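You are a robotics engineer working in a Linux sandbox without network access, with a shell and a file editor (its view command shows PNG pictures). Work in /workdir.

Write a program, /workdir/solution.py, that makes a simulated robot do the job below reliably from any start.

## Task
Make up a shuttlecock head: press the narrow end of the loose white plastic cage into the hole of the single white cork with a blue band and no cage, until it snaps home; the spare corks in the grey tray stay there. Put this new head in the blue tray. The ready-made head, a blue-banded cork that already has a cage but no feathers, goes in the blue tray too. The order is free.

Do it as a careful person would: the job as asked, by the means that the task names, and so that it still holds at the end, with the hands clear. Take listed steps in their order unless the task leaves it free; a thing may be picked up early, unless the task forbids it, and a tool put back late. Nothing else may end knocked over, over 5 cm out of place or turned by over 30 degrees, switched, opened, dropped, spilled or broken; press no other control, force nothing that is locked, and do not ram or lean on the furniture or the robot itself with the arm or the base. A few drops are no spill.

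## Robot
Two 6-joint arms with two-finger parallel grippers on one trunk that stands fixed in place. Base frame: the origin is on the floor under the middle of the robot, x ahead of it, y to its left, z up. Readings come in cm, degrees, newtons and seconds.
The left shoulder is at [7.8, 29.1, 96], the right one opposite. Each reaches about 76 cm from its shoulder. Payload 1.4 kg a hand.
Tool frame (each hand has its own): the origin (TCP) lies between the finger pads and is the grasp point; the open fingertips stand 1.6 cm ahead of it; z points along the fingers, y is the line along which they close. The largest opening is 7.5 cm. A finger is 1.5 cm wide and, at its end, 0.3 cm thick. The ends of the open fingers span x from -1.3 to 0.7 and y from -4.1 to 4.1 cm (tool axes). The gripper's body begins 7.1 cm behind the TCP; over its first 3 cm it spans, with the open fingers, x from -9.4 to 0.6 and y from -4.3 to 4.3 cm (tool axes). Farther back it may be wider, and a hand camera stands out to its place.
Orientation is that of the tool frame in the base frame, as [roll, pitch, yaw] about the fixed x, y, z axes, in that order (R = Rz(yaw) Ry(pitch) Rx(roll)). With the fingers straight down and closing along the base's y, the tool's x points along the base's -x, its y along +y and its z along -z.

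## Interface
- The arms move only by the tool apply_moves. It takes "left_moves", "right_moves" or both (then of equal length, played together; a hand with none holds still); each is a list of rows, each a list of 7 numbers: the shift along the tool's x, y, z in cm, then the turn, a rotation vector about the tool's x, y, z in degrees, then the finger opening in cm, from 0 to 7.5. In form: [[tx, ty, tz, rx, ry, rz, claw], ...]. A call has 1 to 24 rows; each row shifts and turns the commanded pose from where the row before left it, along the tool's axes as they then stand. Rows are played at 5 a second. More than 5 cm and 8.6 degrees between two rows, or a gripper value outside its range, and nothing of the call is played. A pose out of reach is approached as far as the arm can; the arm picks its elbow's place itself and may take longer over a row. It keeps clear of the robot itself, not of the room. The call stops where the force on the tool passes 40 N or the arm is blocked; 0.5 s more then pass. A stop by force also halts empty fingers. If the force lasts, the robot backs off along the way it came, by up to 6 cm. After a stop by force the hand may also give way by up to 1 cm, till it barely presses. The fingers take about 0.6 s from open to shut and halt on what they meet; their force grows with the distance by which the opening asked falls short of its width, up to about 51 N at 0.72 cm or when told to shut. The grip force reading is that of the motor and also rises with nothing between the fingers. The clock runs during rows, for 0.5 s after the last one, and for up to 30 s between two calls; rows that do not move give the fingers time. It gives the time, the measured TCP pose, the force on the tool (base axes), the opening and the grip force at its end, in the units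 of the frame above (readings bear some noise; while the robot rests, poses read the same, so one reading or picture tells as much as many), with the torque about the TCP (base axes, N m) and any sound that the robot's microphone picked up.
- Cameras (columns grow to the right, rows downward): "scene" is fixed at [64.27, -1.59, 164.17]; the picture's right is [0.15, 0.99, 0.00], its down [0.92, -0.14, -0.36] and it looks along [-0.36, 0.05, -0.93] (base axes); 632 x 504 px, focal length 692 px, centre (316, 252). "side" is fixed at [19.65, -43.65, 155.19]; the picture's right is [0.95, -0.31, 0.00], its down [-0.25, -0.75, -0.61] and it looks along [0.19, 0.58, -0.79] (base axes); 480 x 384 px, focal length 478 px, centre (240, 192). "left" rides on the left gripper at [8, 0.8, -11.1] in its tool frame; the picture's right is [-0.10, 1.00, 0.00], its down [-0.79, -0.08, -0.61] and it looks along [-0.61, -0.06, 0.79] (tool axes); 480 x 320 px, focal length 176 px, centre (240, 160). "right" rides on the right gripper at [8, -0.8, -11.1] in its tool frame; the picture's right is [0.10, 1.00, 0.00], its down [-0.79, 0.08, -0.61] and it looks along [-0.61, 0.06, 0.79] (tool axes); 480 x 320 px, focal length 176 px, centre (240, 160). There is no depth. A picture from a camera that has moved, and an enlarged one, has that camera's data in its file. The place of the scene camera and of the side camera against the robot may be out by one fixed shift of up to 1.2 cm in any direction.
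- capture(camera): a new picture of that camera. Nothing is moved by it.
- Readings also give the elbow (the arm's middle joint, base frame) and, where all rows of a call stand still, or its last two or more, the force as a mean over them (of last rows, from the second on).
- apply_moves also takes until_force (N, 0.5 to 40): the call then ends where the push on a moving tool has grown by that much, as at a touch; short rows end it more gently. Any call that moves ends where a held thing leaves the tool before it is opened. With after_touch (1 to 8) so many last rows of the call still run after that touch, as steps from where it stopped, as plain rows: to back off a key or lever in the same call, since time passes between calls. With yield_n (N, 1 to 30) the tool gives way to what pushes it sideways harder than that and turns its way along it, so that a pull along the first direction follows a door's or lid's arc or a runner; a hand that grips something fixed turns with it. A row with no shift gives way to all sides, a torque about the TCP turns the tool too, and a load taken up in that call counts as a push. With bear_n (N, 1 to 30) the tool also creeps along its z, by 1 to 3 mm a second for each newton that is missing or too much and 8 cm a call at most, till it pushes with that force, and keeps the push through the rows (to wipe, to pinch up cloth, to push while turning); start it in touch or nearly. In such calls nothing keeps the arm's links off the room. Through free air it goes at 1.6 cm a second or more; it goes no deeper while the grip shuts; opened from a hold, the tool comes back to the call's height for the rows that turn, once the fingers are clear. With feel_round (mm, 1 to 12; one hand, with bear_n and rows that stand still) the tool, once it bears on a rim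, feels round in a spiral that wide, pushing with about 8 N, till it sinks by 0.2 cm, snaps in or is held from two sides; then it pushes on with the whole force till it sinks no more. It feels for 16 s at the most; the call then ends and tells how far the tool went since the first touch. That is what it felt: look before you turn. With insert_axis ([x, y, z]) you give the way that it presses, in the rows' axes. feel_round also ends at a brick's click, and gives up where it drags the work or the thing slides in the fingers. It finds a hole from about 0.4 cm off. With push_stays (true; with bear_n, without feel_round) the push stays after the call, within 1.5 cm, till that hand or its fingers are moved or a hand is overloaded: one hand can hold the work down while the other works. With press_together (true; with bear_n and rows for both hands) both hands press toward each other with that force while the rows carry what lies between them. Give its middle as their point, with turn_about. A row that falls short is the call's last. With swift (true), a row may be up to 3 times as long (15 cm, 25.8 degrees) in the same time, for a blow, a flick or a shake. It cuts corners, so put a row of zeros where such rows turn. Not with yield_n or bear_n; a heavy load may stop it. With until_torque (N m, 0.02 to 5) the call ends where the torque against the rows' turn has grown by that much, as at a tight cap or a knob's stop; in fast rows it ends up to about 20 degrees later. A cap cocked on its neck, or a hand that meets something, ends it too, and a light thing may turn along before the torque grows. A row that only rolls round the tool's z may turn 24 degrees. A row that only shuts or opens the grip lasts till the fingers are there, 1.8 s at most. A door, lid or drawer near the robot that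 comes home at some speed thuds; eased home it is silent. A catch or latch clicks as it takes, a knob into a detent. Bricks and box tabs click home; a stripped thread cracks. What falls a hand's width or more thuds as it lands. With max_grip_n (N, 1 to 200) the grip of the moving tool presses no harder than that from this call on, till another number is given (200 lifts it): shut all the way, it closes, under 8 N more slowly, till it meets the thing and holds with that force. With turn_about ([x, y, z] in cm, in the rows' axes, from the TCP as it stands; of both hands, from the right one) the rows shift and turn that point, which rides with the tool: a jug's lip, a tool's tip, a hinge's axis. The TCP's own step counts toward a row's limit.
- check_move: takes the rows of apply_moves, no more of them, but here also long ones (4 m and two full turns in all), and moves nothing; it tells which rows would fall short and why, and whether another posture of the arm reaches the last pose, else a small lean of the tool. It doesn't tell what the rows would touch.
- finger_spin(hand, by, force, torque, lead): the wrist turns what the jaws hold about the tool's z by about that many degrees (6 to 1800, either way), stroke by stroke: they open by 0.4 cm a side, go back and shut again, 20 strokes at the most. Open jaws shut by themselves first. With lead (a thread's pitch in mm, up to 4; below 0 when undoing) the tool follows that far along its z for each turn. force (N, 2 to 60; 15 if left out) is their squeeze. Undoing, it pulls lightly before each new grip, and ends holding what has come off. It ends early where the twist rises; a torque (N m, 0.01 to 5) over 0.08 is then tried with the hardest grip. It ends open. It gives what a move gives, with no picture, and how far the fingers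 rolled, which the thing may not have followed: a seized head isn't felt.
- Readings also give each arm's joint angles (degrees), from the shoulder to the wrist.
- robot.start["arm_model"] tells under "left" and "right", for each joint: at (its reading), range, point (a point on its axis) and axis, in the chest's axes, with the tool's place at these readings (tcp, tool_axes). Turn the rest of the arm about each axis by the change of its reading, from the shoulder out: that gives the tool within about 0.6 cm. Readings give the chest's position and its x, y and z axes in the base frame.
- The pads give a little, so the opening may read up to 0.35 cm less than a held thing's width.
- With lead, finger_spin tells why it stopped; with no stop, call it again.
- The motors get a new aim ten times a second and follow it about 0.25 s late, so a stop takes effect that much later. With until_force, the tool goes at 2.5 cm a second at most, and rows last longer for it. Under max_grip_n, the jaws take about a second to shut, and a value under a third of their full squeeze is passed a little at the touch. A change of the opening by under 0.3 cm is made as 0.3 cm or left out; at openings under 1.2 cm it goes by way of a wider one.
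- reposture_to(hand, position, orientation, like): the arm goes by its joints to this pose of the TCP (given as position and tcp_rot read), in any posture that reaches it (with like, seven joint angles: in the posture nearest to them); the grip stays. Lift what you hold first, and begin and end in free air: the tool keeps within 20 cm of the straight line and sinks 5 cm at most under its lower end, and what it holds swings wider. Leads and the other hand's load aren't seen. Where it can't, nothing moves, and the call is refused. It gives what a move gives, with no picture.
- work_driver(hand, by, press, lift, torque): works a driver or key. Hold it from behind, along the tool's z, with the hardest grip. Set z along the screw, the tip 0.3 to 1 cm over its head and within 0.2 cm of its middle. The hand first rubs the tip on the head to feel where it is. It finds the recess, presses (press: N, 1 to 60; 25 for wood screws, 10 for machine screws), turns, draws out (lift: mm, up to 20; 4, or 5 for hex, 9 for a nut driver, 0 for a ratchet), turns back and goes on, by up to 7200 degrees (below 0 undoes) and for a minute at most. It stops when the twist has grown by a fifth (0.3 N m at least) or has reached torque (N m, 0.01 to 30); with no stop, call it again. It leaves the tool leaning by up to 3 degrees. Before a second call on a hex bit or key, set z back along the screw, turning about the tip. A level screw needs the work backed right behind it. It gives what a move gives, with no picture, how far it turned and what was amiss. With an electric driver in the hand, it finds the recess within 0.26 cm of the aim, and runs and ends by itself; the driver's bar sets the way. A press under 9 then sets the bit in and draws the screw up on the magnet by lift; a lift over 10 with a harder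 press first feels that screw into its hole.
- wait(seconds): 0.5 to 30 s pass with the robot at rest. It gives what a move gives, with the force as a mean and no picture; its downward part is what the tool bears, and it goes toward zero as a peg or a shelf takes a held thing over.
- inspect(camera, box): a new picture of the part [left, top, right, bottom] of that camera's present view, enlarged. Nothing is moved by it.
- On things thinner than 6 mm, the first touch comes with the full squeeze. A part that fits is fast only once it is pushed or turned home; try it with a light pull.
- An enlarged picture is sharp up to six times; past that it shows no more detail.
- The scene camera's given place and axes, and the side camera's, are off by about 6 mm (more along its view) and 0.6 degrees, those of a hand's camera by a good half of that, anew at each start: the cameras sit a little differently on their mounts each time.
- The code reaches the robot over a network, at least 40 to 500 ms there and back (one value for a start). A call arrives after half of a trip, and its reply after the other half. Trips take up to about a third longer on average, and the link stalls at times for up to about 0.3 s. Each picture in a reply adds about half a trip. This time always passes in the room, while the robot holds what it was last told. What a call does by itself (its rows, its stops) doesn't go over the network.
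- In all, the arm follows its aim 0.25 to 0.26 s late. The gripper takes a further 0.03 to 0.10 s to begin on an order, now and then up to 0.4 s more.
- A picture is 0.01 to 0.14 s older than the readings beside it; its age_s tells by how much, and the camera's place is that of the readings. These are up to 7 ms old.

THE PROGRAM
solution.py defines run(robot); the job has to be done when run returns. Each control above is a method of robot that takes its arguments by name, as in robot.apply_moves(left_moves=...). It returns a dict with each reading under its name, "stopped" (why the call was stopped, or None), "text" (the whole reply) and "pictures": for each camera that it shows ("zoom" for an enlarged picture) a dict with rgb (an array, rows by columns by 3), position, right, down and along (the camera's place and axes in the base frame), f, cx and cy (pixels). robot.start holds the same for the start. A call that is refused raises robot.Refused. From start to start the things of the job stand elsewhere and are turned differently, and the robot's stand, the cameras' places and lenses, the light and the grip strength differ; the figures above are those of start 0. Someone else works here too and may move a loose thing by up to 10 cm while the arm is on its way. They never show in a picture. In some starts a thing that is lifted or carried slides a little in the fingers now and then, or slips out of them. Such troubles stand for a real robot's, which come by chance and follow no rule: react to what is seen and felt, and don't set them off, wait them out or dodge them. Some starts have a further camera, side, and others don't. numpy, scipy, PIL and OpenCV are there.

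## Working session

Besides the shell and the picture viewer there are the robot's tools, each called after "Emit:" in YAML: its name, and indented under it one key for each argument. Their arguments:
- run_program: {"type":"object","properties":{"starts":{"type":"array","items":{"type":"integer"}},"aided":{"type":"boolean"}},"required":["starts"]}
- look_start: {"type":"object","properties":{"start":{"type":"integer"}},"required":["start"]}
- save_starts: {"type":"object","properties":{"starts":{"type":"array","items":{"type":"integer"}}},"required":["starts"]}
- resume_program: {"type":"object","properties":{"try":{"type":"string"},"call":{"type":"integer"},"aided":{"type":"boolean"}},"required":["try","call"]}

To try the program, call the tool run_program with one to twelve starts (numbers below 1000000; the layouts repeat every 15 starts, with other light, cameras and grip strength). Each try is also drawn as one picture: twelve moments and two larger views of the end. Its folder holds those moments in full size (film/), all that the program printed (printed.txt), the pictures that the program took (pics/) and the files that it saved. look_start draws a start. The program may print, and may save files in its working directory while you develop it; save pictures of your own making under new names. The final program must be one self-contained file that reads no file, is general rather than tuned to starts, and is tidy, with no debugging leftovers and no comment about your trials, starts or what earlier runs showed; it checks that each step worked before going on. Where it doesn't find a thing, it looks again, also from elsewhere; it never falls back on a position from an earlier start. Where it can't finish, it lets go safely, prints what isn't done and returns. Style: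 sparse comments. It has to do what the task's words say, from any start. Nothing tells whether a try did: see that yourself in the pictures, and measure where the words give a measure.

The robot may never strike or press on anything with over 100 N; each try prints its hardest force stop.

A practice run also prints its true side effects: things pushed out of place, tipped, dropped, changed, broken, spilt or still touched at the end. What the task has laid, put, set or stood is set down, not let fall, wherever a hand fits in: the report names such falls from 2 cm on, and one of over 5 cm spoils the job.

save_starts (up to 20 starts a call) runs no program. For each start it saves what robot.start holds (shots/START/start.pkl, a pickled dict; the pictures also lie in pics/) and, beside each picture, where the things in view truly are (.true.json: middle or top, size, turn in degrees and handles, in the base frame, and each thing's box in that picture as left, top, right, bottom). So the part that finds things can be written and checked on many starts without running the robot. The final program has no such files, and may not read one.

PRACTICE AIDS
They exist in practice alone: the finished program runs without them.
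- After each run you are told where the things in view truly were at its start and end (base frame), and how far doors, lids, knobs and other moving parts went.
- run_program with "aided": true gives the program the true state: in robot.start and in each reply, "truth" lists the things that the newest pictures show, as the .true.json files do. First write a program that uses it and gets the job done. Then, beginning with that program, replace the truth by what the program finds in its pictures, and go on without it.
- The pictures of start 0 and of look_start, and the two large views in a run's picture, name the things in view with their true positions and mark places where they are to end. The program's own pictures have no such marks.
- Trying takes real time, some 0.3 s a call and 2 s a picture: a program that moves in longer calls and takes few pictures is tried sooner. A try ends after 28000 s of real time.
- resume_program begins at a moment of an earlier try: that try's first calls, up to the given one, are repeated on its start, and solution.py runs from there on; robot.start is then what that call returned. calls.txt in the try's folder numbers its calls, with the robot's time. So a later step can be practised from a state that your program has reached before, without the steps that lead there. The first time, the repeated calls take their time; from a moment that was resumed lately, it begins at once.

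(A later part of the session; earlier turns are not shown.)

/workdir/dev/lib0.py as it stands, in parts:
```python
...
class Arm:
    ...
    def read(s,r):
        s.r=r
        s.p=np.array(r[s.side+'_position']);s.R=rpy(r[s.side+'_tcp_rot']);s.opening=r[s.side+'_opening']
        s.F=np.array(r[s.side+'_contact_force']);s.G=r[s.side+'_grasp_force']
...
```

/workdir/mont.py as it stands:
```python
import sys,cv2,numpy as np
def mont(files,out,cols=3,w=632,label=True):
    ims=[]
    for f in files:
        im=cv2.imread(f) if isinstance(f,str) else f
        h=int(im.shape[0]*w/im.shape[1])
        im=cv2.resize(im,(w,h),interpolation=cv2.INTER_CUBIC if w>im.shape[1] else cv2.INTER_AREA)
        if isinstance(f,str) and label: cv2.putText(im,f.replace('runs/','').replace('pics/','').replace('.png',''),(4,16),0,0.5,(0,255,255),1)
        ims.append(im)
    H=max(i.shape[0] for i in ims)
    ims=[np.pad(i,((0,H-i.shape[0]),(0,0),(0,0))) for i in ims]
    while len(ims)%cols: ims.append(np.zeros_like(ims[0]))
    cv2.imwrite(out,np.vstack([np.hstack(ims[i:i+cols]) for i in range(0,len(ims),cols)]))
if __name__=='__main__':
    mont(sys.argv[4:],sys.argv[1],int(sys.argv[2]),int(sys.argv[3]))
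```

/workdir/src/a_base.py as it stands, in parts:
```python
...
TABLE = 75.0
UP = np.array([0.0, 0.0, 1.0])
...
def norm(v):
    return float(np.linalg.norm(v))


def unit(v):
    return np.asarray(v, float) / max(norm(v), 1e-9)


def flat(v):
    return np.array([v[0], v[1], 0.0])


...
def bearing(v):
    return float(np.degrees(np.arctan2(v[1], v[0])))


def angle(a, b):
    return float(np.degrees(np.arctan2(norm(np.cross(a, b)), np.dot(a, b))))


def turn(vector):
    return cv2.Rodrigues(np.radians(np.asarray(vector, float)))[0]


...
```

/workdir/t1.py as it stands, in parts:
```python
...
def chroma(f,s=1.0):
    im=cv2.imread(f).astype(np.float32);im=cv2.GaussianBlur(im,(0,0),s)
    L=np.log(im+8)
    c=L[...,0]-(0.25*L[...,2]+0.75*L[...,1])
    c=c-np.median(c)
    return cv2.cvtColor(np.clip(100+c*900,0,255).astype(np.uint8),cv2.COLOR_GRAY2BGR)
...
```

View /workdir/v/a.png

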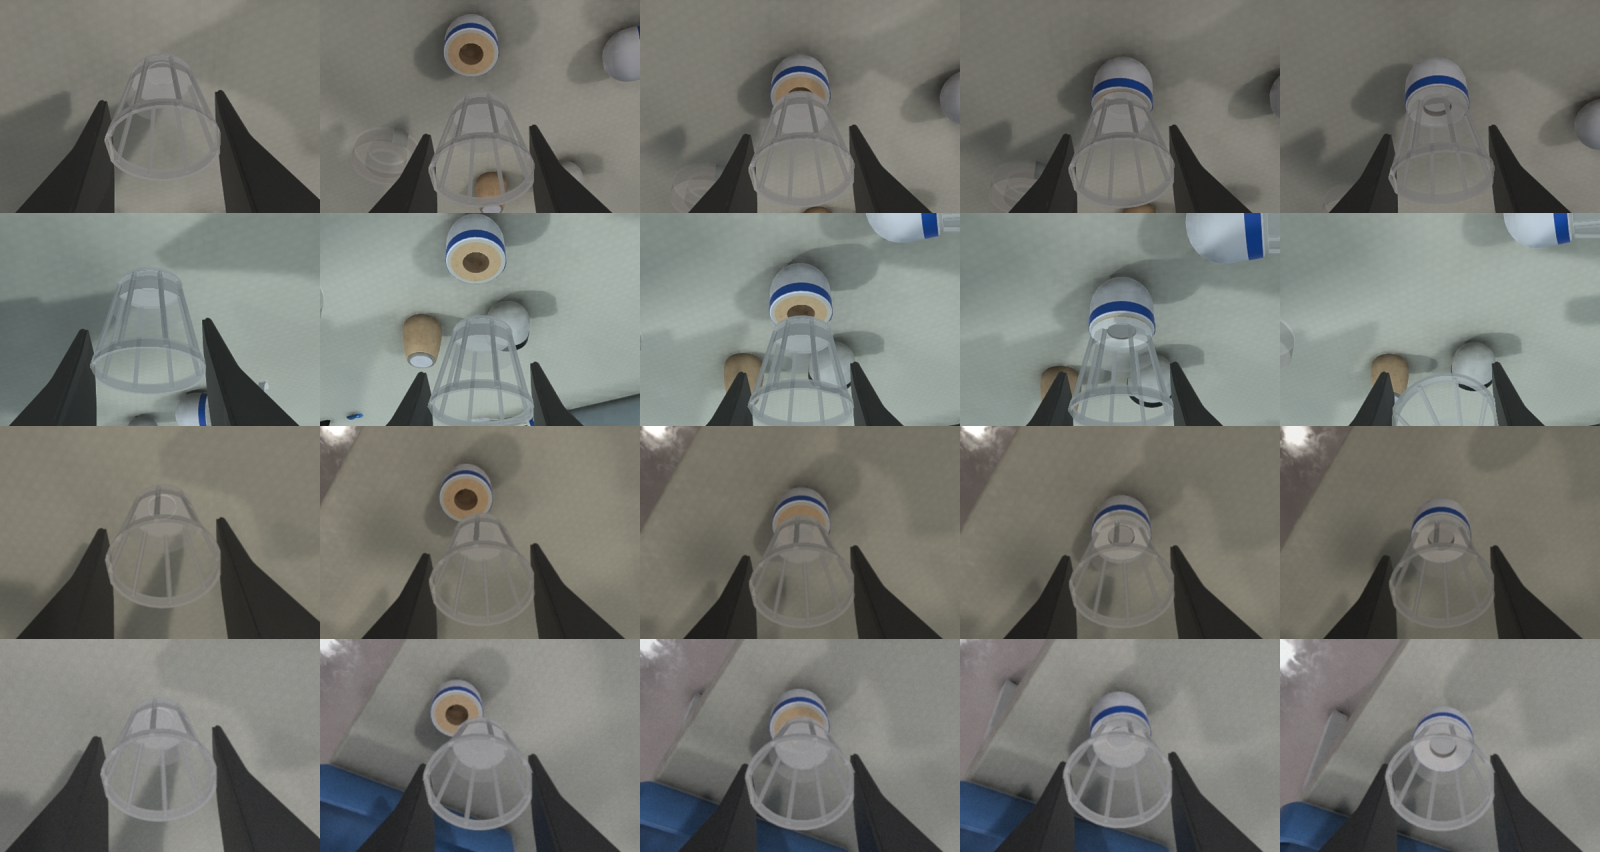

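```bash
cd /workdir; cat > src/c_shapes.py <<'E'
# ---------------------------------------------------------------- shapes
# A part's origin is where cork and cage meet; its z runs from the cork to the cage's wide end.

G = dict(peg_r=.60, floor_r=1.213, cup_z=.988, cup_r=1.341, ring_z=3.051, ring_r=1.828, top_z=3.419, rib_r0=1.108, rib_r1=1.873, rib_w=.205,
         w_floor=2.6, w_cup=.5, w_ring=1.7, w_rib=1.3, w_lip=.81, w_peg=2.3, lip_w=.142,
         cork_r=1.3, band_r=1.325, band0=.03, band1=.47, tan_r=1.126, hole_r=.587, cork_h=2.3, top_r=1.92)
PEG, RING, CORK = 0.52, 3.25, 2.3
TRAY = np.array([15.0, 11.0, 3.5])
MIDDLE = {"cage": 1.6, "cork": -0.7, "head": 0.7, "tray": 2.0}
HALF = {"cage": 3.1, "cork": 2.1, "head": 4.0, "tray": 11.0}
RESTING = {"cork": (0, 57, 78, 180), "cage": (0, 79, 180), "head": (0, 81, 180)}
PLASTIC, WHITE, BLUE, TAN, HOLE = range(5)
CHROMA = np.array([0.06, 0.07, 0.45, -0.2, -0.12])


def lathe(r0, z0, r1, z1, paint, weight, step, like=None):
    """Samples of a surface of revolution: point, normal times area, plain area, paint."""
    a0, b0, a1, b1 = like or (r0, z0, r1, z1)
    m = int(np.ceil(np.hypot(a1 - a0, b1 - b0) / step))
    rings = []
    for i, t in enumerate((np.arange(m) + 0.5) / m):
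        r, z = r0 + t * (r1 - r0), z0 + t * (z1 - z0)
        n = max(4, int(np.ceil(2 * np.pi * (a0 + t * (a1 - a0)) / step)))
        a = (np.arange(n) + 0.38 * i) * 2 * np.pi / n
        c, s, k = np.cos(a), np.sin(a), weight * 2 * np.pi * r / n / m
        rings.append(np.stack(np.broadcast_arrays(r * c, r * s, z, k * (z1 - z0) * c, k * (z1 - z0) * s, k * (r0 - r1), 0, paint), 1))
    return np.vstack(rings)


def cage_bands(g):
    return [(0,.04,g['floor_r'],.04,PLASTIC,g['w_floor']),(g['peg_r'],-PEG,g['peg_r'],0,PLASTIC,g['w_peg']),(0,-PEG,g['peg_r'],-PEG,PLASTIC,g['w_peg']),
      (g['floor_r'],0,g['cup_r'],g['cup_z'],PLASTIC,g['w_cup']),(g['ring_r'],g['ring_z'],g['top_r'],g['top_z'],PLASTIC,g['w_ring']),
      (g['top_r']-g['lip_w']/2,g['top_z'],g['top_r']+g['lip_w']/2,g['top_z'],PLASTIC,g['w_lip']),
      (g['ring_r']-g['lip_w']/2,g['ring_z'],g['ring_r']+g['lip_w']/2,g['ring_z'],PLASTIC,g['w_lip'])]
def cork_bands(g):
    r=g['cork_r'];a=np.linspace(0,np.pi/2,7);dome=np.stack([r*np.sin(a),-g['cork_h']+r-r*np.cos(a)],1)
    return [(*dome[i],*dome[i+1],WHITE,1) for i in range(6)]+[(r,-g['cork_h']+r,r,-g['band1'],WHITE,1),(g['band_r'],-g['band1'],g['band_r'],-g['band0'],BLUE,1),
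            (r,-g['band0'],r,0,WHITE,1),(r,0,g['tan_r'],0,WHITE,1),(g['tan_r'],0,g['hole_r'],0,TAN,1),(g['hole_r'],0,0,0,HOLE,1)]


def ribs(step, g):
    n = int(3.3 / step)
    t = (np.arange(n) + 0.5) / n
    parts = []
    for a, (out, side) in product(np.arange(8) * np.pi / 4, np.array([(1, 0), (-1, 0), (0, 1), (0, -1)]) * g['rib_w'] / 3):
        r = g['rib_r0'] + t * (g['rib_r1'] - g['rib_r0']) + out
        x, y = r * np.cos(a) - side * np.sin(a), r * np.sin(a) + side * np.cos(a)
        parts.append(np.stack(np.broadcast_arrays(x, y, 3.38 * t, 0, 0, 0, g['w_rib'] * .119 / n, PLASTIC), 1))
    return parts


def block(size, step):
    """Samples of the top and the walls of a box."""
    n = np.ceil(size / step).astype(int)
    faces = []
    for axis, sign in ((0, 1), (0, -1), (1, 1), (1, -1), (2, 1)):
        ticks = [[sign / 2] if i == axis else (np.arange(n[i]) + 0.5) / n[i] - 0.5 for i in range(3)]
        points = (np.stack(np.meshgrid(*ticks), -1).reshape(-1, 3) + UP / 2) * size
        rest = np.r_[np.eye(3)[axis] * sign * np.prod(size) / size[axis] / len(points), 0, BLUE]
        faces.append(np.c_[points, np.tile(rest, (len(points), 1))])
    return faces


def make_shape(kind, step, g=G):
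    if kind == "tray":
        return np.vstack(block(TRAY, step))
    parts = []
    if kind != "cork":
        parts += [lathe(*b, step, l[:4]) for b, l in zip(cage_bands(g), cage_bands(G))] + ribs(step, g)
    if kind != "cage":
        parts += [lathe(*b, step, l[:4]) for b, l in zip(cork_bands(g), cork_bands(G))]
    return np.vstack(parts)


@lru_cache(None)
def shape(kind, step):
    return make_shape(kind, step)


@dataclass(eq=False)
class Thing:
    kind: str
    p: np.ndarray
    R: np.ndarray
    match: float = 0.0

    @property
    def axis(self):
        return self.R[:, 2]

    @property
    def middle(self):
        return self.at(MIDDLE[self.kind])

    def at(self, height):
        return self.p + self.axis * height

    def points(self):
        return shape(self.kind, 0.5)[:, :3] @ self.R.T + self.p

    def bottom(self):
        return float(self.points()[:, 2].min())

    def moved(self, shift, twist=(0, 0, 0)):
        """The same thing shifted, and turned about its middle."""
        R = turn(twist) @ self.R
        return Thing(self.kind, self.middle + shift - R[:, 2] * MIDDLE[self.kind], R, self.match)

    def seen_from(self, p, R):
        return Thing(self.kind, R.T @ (self.p - p), R.T @ self.R, self.match)

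    def carried(self, p, R):
        return Thing(self.kind, R @ self.p + p, R @ self.R, self.match)


E
cat > src/d_vision.py <<'E'
# ---------------------------------------------------------------- pictures
# Everything is told by its blue-to-yellow tint against the table, which shadows leave alone.

def camera_axes(picture):
    return Rotation.from_matrix(np.array([picture["right"], picture["down"], picture["along"]], float)).as_matrix()


def camera_matrix(picture):
    """Takes a direction in the base frame to a pixel."""
    f = picture["f"]
    return np.array([[f, 0, picture["cx"] - 0.5], [0, f, picture["cy"] - 0.5], [0, 0, 1]]) @ camera_axes(picture)


def resample(picture, homography, size, fine):
    """Brightness and blueness, measured against the table, on a grid that the homography maps into the picture."""
    shrink = np.array([[1 / fine, 0, 0.5 / fine - 0.5], [0, 1 / fine, 0.5 / fine - 0.5], [0, 0, 1]])
    image = cv2.warpPerspective(picture["rgb"].astype(np.float32), homography @ shrink, (size * fine, size * fine),
                                flags=cv2.INTER_LINEAR | cv2.WARP_INVERSE_MAP)
    image = cv2.resize(image, (size, size), interpolation=cv2.INTER_AREA) + 0.01
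    light = image.mean(2)
    table = (np.abs(image[..., 2] - image[..., 0]) < 0.35 * light) & (light > 5)
    if table.sum() > 10:
        table &= light > 0.6 * np.percentile(light[table], 80)
        image /= np.median(image[table] / light[table, None], 0) * np.median(light[table])
    else:
        image *= 0
    image = cv2.GaussianBlur(image, (0, 0), 0.9)
    return image.mean(2), image[..., 2] - 0.25 * image[..., 0] - 0.75 * image[..., 1]


def grown(mask, size):
    return cv2.dilate(mask.astype(np.uint8), np.ones((size, size), np.uint8)) > 0


class View:
    """A square cut of a picture, n cells wide, that looks straight at a point."""

    def __init__(self, picture, point, half, n):
        self.eye = np.array(picture["position"], float)
        ray, camera = unit(point - self.eye), camera_axes(picture)
        right = unit(np.cross(camera[1], ray))
        self.axes = np.array([right, np.cross(ray, right), ray])
        self.n, self.cell = n, 2 * half / n
        self.f = norm(point - self.eye) / self.cell
        fine = int(np.clip(np.ceil(picture["f"] / self.f / max(camera[2] @ ray, 0.3)), 1, 6))
        rays = np.array([[1, 0, (1 - n) / 2], [0, 1, (1 - n) / 2], [0, 0, self.f]])
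        self.light, self.blue = resample(picture, camera_matrix(picture) @ self.axes.T @ rays, n, fine)
        self.chroma = self.blue / np.maximum(self.light, 0.4)
        self.grey = np.abs(self.chroma) < 0.13
        self.clear = ~grown((self.light < 0.4) & self.grey, 5 if n > 45 else 3)

    def render(self, thing):
        """How much of each cell each paint covers."""
        samples, n = shape(thing.kind, round(0.7 * self.cell, 2)), self.n
        rays = samples[:, :3] @ thing.R.T + thing.p - self.eye
        local = rays @ self.axes.T
        facing = -np.einsum("ij,ij->i", samples[:, 3:6] @ thing.R.T, rays) / local[:, 2]
        paint = samples[:, 7].astype(int)
        area = (np.where(paint == PLASTIC, np.abs(facing), np.maximum(facing, 0)) + samples[:, 6]) * (self.f / local[:, 2]) ** 2
        place = np.clip(local[:, :2] / local[:, 2:] * self.f + (n + 1) / 2, 0, n + 0.999)
        cell = place.astype(int)
        u, v = (place - cell).T
        at = (cell[:, 1] * (n + 2) + cell[:, 0]) * 5 + paint
        cover = np.bincount(np.r_[at, at + 5, at + 5 * (n + 2), at + 5 * (n + 3)],
                            np.tile(area, 4) * np.r_[(1 - u) * (1 - v), u * (1 - v), (1 - u) * v, u * v], 5 * (n + 2) ** 2)
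        cover = cover.reshape(n + 2, n + 2, 5)[1:-1, 1:-1].astype(np.float32)
        cover[..., PLASTIC] = 1 - np.exp(-cover[..., PLASTIC])
        return cv2.GaussianBlur(cover, (0, 0), 0.9)


def expected_blue(cover):
    plastic = cover[..., PLASTIC]
    return CHROMA[PLASTIC] * plastic + (cover[..., 1:] @ CHROMA[1:]) * (1 - 0.6 * plastic)


def squashed(blue):
    return np.arcsinh(blue / 0.06).astype(np.float32)


def misfit_of(view, kind, other):
    """A function that gives the cell by cell misfit of a pose, with the colours fitted as well."""
    front = view.render(other) if other else np.zeros((view.n, view.n, 5))
    use = view.clear.copy()
    if kind == "cage":
        use &= ~grown(~view.grey, 3) & (front[..., 1:].sum(2) < 0.1)
    if kind == "tray":
        use &= ~grown(front.sum(2) > 0.1, 3)
    u, v = np.indices(use.shape)[:, use] / view.n - 0.5
    one = np.ones(len(u))

    def regress(columns, values, prior, firmness):
        A, prior = np.column_stack(columns), np.array(prior, float)
        return A @ (prior + np.linalg.solve(A.T @ A + np.diag(firmness), A.T @ (values - A @ prior))) - values

    def misfit(thing):
        cover = view.render(thing)[use]
        if kind == "tray":
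            return (cover[:, BLUE] - np.clip(view.chroma[use] / 0.45 - 0.15, 0, 1)) / 0.15
        if kind == "cage":
            return regress([cover[:, PLASTIC], one, u, v], view.chroma[use], [CHROMA[PLASTIC], 0, 0, 0], [view.n ** 2 / 50, .1, .1, .1]) / 0.01
        plastic = np.maximum(cover[:, PLASTIC], front[use][:, PLASTIC])
        bare, veiled = cover[:, 1:] * (1 - plastic[:, None]), cover[:, 2:] * plastic[:, None]
        return regress([plastic, bare, veiled, bare[:, 1] * u, bare[:, 1] * v, one], view.blue[use],
                       [*CHROMA, *(0.2 * CHROMA[2:]), 0, 0, 0], np.full(11, 0.3)) / 0.025

    return misfit, use


def fit(picture, thing, levels=((28, 0.6), (50, 0.3), (100, 0.0)), other=None):
    """Refines a pose from coarse to fine, and scores how well it matches the picture (1 at best)."""
    for n, spare in levels:
        view = View(picture, thing.middle, HALF[thing.kind] + spare, n)
        misfit, use = misfit_of(view, thing.kind, other)
        firm = np.eye(3) * (3 if n <= 50 else 0.3)
        if thing.kind == "cork":
            firm += 100 * np.outer(thing.axis, thing.axis)
        if thing.kind == "tray":
            firm = np.diag([60, 60, 1])

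        def residual(x, start=thing):
            return np.r_[misfit(start.moved(x[:3], 25 * x[3:])), firm @ x[3:], 0.5 * x[:3]]

        def slopes(x):
            h = 0.4 * view.cell / (4 if thing.kind == "tray" else 1)
            return np.stack([(residual(x + e) - residual(x - e)) / (2 * h) for e in h * np.eye(6)], 1)

        x = least_squares(residual, np.zeros(6), slopes, loss="soft_l1", max_nfev=12, ftol=1e-4).x
        thing = thing.moved(x[:3], 25 * x[3:])
    cover = view.render(thing)
    body = cover.sum(2) > 0.15
    near = use & grown(body, 2 * int(0.12 * n / 2) + 1)
    if (use & body).sum() < 0.35 * max(body.sum(), 20):
        thing.match = 0.0
        return thing
    if other and thing.kind == "cork":
        cover += view.render(other)
    drawn, seen = squashed(expected_blue(cover)[near]), squashed(view.blue[near])
    thing.match = float(np.nan_to_num(np.corrcoef(drawn, seen)[0, 1]))
    if thing.kind != "cage":
        band = cover[near][:, BLUE]
        thing.match *= float(np.clip(band @ view.blue[near] / (band @ band + 0.1) / 0.15, 0, 1))
    return thing


def resting_poses(kind, place):
    for tilt in RESTING[kind]:
        for yaw in range(0, 360, 20) if tilt % 180 else (0,):
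            thing = Thing(kind, np.zeros(3), turn([0, 0, yaw]) @ turn([0, tilt, 0]))
            yield thing.moved(flat(place - thing.middle) + UP * (place[2] - thing.bottom()))


def recognise(picture, place, reach=3.0):
    """The part and resting pose that best explain the picture round a place on the table."""
    view = View(picture, place + 1.5 * UP, 4.2 + reach, int((4.2 + reach) * 6))
    seen, clear = squashed(view.blue) * view.clear, view.clear.astype(np.float32)
    pad = int(reach / view.cell)
    best, best_gain = None, 0.0
    for kind in RESTING:
        for thing in resting_poses(kind, place):
            drawn = squashed(expected_blue(view.render(thing)))[pad:-pad, pad:-pad]
            gain = 2 * cv2.matchTemplate(seen, drawn, cv2.TM_CCORR) - cv2.matchTemplate(clear, drawn ** 2, cv2.TM_CCORR)
            _, top, _, (u, v) = cv2.minMaxLoc(gain)
            if top > best_gain:
                ray = thing.middle - view.eye + view.cell * (view.axes[0] * (u - pad) + view.axes[1] * (v - pad))
                best, best_gain = thing.moved(view.eye + ray * (thing.middle[2] - view.eye[2]) / ray[2] - thing.middle), top
    return best


def onto_table(picture, thing):
    """Slides a thing along the line of sight until it rests on the table."""
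    ray = thing.middle - picture["position"]
    return thing.moved(ray * (TABLE - thing.bottom()) / ray[2])


class Plan:
    """A picture redrawn as a map of a level plane over the table."""
    corner, cell, n = np.array([-10.0, -55.0]), 0.25, 440

    def __init__(self, picture, height):
        grid = np.array([[self.cell, 0, self.corner[0]], [0, self.cell, self.corner[1]], [0, 0, height]])
        grid[:, 2] -= picture["position"]
        homography = camera_matrix(picture) @ grid
        self.light, blue = resample(picture, homography, self.n, 2)
        v, u = np.indices(blue.shape)
        self.light[homography[2, 0] * u + homography[2, 1] * v + homography[2, 2] < 3] = 0
        self.chroma = blue / np.maximum(self.light, 0.4) * (self.light > 0)

    def place(self, u, v):
        return np.r_[self.corner + self.cell * np.array([u, v]), TABLE]

    def spots(self):
        """Places of small things that stand out from the table, the plainest first."""
        hidden = grown((self.light < 0.4) & (np.abs(self.chroma) < 0.13), 3)
        level = np.clip(self.chroma * 500 + 128, 0, 255).astype(np.uint8)
        ground = (cv2.medianBlur(level, 41) - 128.0) / 500
        offset = cv2.GaussianBlur(np.clip(self.chroma - ground, -0.15, 0.15) * ~hidden, (0, 0), 1.5)
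        score = cv2.GaussianBlur(np.abs(offset) * (np.abs(ground) < 0.035), (0, 0), 4.5)
        v, u = np.nonzero((score > 0.011) & (score >= cv2.dilate(score, np.ones((11, 11)))))
        return [self.place(u[i], v[i]) for i in np.argsort(-score[v, u])]


def find_trays(picture):
    """Rough poses of the large blue patches in a picture."""
    rim, foot = Plan(picture, TABLE + TRAY[2]), Plan(picture, TABLE)
    mask = ((rim.chroma > 0.25) & (foot.chroma > 0.25)).astype(np.uint8)
    trays = []
    for outline in cv2.findContours(cv2.morphologyEx(mask, cv2.MORPH_OPEN, np.ones((5, 5))), cv2.RETR_EXTERNAL, cv2.CHAIN_APPROX_SIMPLE)[0]:
        if 0.3 < cv2.contourArea(outline) * rim.cell ** 2 / (TRAY[0] * TRAY[1]) < 1.5:
            centre, _, yaw = cv2.minAreaRect(outline)
            trays += [Thing("tray", rim.place(*centre), turn([0, 0, yaw + quarter])) for quarter in (0, 90)]
    return trays


E
cat > t7.py <<'E'
for f in('src/a_base.py','src/b_arm.py','src/c_shapes.py','src/d_vision.py','dev/devlib.py'):exec(open(f).read())
import json,glob,sys
def truth(i):
    T={}
    for f in glob.glob(f'shots/{i}/pics/*.true.json'):
        d=json.load(open(f));d=d['things'] if isinstance(d,dict) and 'things' in d else d
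        for t in d:T[(t['name'],tuple(t['centre']))]=t
    return list(T.values())
for i in map(int,sys.argv[2:]):
    s=pickle.load(open(f'shots/{i}/start.pkl','rb'));T=truth(i)
    for cam in sys.argv[1].split(','):
        if cam not in s['pictures']:continue
        pic=s['pictures'][cam];t0=time.time();out=[]
        sp=[x for x in Plan(pic,TABLE+1.5).spots() if x[0]>20 and min(norm(flat(x)-[6,30,0]),norm(flat(x)-[6,-30,0]))<70]
        for x in sp[:20]:
            th=recognise(pic,x,2.0)
            if th is None:continue
            th=onto_table(pic,fit(pic,th,((40,.5),)))
            n=min(T,key=lambda t:norm(t['centre']-th.middle));d=norm(n['centre']-th.middle)
            if th.match>.5:out.append(f"{th.kind}{angle(th.axis,UP):.0f}:{th.match:.2f}={n['name'][:7] if d<3.5 else th.middle.round()}({d:.1f})")
        tr=[onto_table(pic,fit(pic,t,((40,2),(70,1)))) for t in find_trays(pic)];n=[t for t in T if t['name']=='heads tray'][0]
        tr=sorted(tr,key=lambda t:-t.match)
        print(i,cam,len(sp),f'{time.time()-t0:.1f}s',' '.join(out),'|',[f"{t.match:.2f} {(t.p-n['centre'])[:2].round(1)} {(bearing(t.R[:,0])-n['yaw']+90)%180-90:.0f}" for t in tr[:2]])
E
python3 t7.py scene $(seq 0 19)
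```

```text
0 scene 8 1.1s head71:0.94=stalk f(0.6) cork8:0.97=blue-ba(0.7) cage1:0.95=stalk f(0.5) | ['0.97 [ 0.1 -0.1] 0', '0.57 [1.1 0.6] -70']
1 scene 21 2.2s head79:0.96=stalk f(0.7) head114:0.56=[ 48. -24.  78.](4.4) head108:0.54=[ 44. -22.  78.](4.0) cage68:0.66=feather(1.1) cage1:0.93=stalk f(0.3) cage68:0.66=feather(1.2) cage81:0.67=[ 62. -18.  77.](15.0) | ['0.97 [ 0.1 -0.1] -0', '0.86 [-0.9  1.7] -84']
2 scene 14 1.6s head77:0.96=stalk f(0.6) cork8:0.74=blue-ba(1.3) cork40:0.60=[72. -8. 77.](28.6) cage1:0.93=stalk f(1.3) cage79:0.50=[ 62. -17.  77.](22.6) cage80:0.60=feather(1.9) | ['0.98 [-0.6  1.2] -1', '0.52 [-0.3  1.1] 89']
3 scene 18 1.9s head77:0.96=head co(0.9) cage68:0.69=[41. 45. 77.](3.7) cage85:0.62=[43. 42. 77.](3.6) cage84:0.65=[43. 42. 77.](3.6) cage0:0.93=stalk f(2.0) cage84:0.51=feather(3.2) | ['0.97 [-0.6 -1.5] 1', '0.84 [-2.3  1.2] -89']
4 scene 14 1.7s head78:0.96=stalk f(0.2) head118:0.59=[ 44. -23.  78.](5.3) cork6:0.96=blue-ba(0.9) cage1:0.96=stalk f(0.9) cage90:0.64=feather(2.3) cage83:0.74=feather(2.0) | ['0.98 [0.2 0.2] 0', '0.66 [ 0.5 -0.1] 56']
5 scene 16 1.8s head77:0.96=stalk f(1.6) head92:0.54=heads t(2.5) head85:0.50=[ 40. -22.  77.](5.8) cork8:0.69=blue-ba(2.1) cage95:0.56=[42. 54. 77.](7.1) cage2:0.95=stalk f(2.4) cage82:0.53=feather(1.6) | ['0.97 [-0.5  2. ] 0', '0.61 [-0.1  2.4] -65']
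6 scene 15 1.7s head113:0.54=heads t(2.8) head78:0.95=stalk f(1.3) cork9:0.67=blue-ba(1.5) cage3:0.90=stalk f(1.5) cage74:0.73=feather(2.4) cage90:0.52=[35. 24. 77.](17.4) | ['0.97 [1.4 0.5] -0', '0.79 [1.  1.7] 64']
7 scene 11 1.4s head75:0.58=heads t(3.4) head73:0.95=stalk f(1.2) cork6:0.97=blue-ba(1.3) head153:0.95=[ 23. -45.  78.](24.5) cage1:0.94=stalk f(0.9) | ['0.98 [ 1.2 -0.3] 0', '0.90 [0.2 4.6] -87']
8 scene 18 2.1s head78:0.96=stalk f(0.9) cork10:0.61=blue-ba(1.2) cage1:0.92=stalk f(1.5) | ['0.98 [0.7 0.9] -0', '0.87 [0.  2.4] 87']
9 scene 16 1.8s head78:0.96=stalk f(1.3) cork5:0.54=blue-ba(1.7) cage96:0.68=[43. 50. 77.](3.9) cage0:0.94=stalk f(1.7) cage80:0.76=feather(1.7) | ['0.97 [-1.3  0.6] -1', '0.92 [0.4 1.1] 88']
10 scene 13 1.5s head77:0.97=head co(1.1) cork4:0.98=blue-ba(0.9) cage91:0.58=feather(2.0) cage2:0.94=stalk f(0.8) | ['0.97 [-0.1 -0.7] 1', '0.92 [0.6 0.8] 73']
11 scene 17 1.7s head78:0.97=head co(1.1) cork7:0.97=blue-ba(1.0) cage107:0.87=stalk f(1.0) | ['0.98 [-0.3 -0.8] -0', '0.87 [-1.6 -2.2] 88']
12 scene 17 1.7s head76:0.97=head co(1.4) cork5:0.97=blue-ba(1.0) cage77:0.57=feather(1.7) cage94:0.65=feather(1.6) cage1:0.94=stalk f(0.9) | ['0.97 [ 0.  -0.6] -1', '0.91 [ 2.8 -0.4] -80']
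13 scene 19 2.1s head74:0.94=head co(1.2) cage82:0.53=feather(2.6) cage0:0.94=stalk f(0.9) cage72:0.61=feather(2.1) cage36:0.79=[66.  9. 77.](11.1) cage84:0.77=[ 62. -19.  77.](19.1) head81:0.68=[ 33. -18.  77.](7.9) | ['0.98 [ 0.3 -1. ] 1', '0.82 [1.1 0.5] 70']
14 scene 20 2.0s head76:0.95=stalk f(1.9) head109:0.52=heads t(3.4) head88:0.57=[ 44. -22.  77.](4.9) cork6:0.97=blue-ba(2.6) cage77:0.53=feather(0.4) cage1:0.92=stalk f(2.7) cage93:0.73=feather(1.8) cage90:0.64=[28. 48. 77.](17.0) | ['0.97 [0.7 2.5] 0', '0.96 [0.3 0.8] -63']
15 scene 11 1.2s head77:0.96=stalk f(1.1) cork6:0.97=blue-ba(1.1) cage3:0.94=stalk f(1.0) head103:0.54=[ 33. -23.  77.](8.0) cage65:0.70=feather(0.7) | ['0.97 [0.8 0.1] 0', '0.95 [ 2.6 -1.1] -78']
16 scene 14 1.6s head77:0.96=stalk f(0.5) cork7:0.95=blue-ba(0.5) cage1:0.94=stalk f(0.4) cage81:0.52=[ 62. -18.  77.](15.1) | ['0.98 [0.2 0.2] -0', '0.59 [0.5 0.5] -57']
17 scene 12 1.5s head80:0.94=head co(1.0) head82:0.56=[ 43. -18.  77.](6.3) cork11:0.64=blue-ba(1.8) cage2:0.89=stalk f(1.7) cage84:0.75=feather(3.2) cage81:0.79=feather(2.0) | ['0.97 [2.4 0.3] -88', '0.97 [ 0.7 -1.8] -0']
18 scene 19 1.9s head78:0.96=stalk f(1.4) cork7:0.74=blue-ba(1.2) cage69:0.66=[41. 47. 77.](5.5) cage69:0.66=[41. 47. 77.](5.5) cage0:0.97=stalk f(1.1) cage82:0.75=feather(2.2) | ['0.97 [-0.6 -0.5] 1', '0.61 [-2.   0.3] -89']
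19 scene 17 1.7s head76:0.95=head co(1.4) cork6:0.96=blue-ba(1.5) cage3:0.82=stalk f(1.2) cage63:0.71=feather(1.6) cage84:0.53=[ 63. -20.  77.](20.1) head105:0.51=[ 38. -17.  78.](3.7) | ['0.97 [ 0.8 -1. ] -0', '0.94 [ 2.4 -1. ] -90']
```

```bash
cd /workdir; python3 mont.py v/a.png 2 700 shots/7/pics/000_scene.png shots/11/pics/000_scene.png shots/7/pics/000_right.png shots/17/pics/000_scene.png; python3 - <<'E'
import json,glob
for i in (0,7):
    T={}
    for f in glob.glob(f'shots/{i}/pics/*.true.json'):
        d=json.load(open(f));d=d['things'] if isinstance(d,dict) and 'things' in d else d
        for t in d:
            if 'feather' not in t['name']:T[(t['name'],tuple(t['centre']))]=t
    print(i,[(t['name'],t['centre']) for t in T.values()])
E
```

```text
0 [('blue-banded cork', [52.7, 9.5, 76.1]), ('heads tray', [37.2, -15.8, 76.7]), ('head cork', [57.3, 16.1, 76.3]), ('stalk frame', [45.0, 20.0, 77.0]), ('stalk frame', [57.6, 18.7, 76.6]), ('clear tape roll', [57.7, -0.2, 75.7]), ('bare cork', [64.4, 4.5, 76.3]), ('black-banded cork', [65.4, 10.1, 76.2])]
7 [('blue-banded cork', [34.5, -2.7, 76.1]), ('heads tray', [31.6, -22.1, 76.7]), ('head cork', [52.3, 11.1, 76.3]), ('stalk frame', [40.0, 15.0, 77.0]), ('stalk frame', [52.6, 13.7, 76.6]), ('clear tape roll', [52.7, -5.2, 75.7])]
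```

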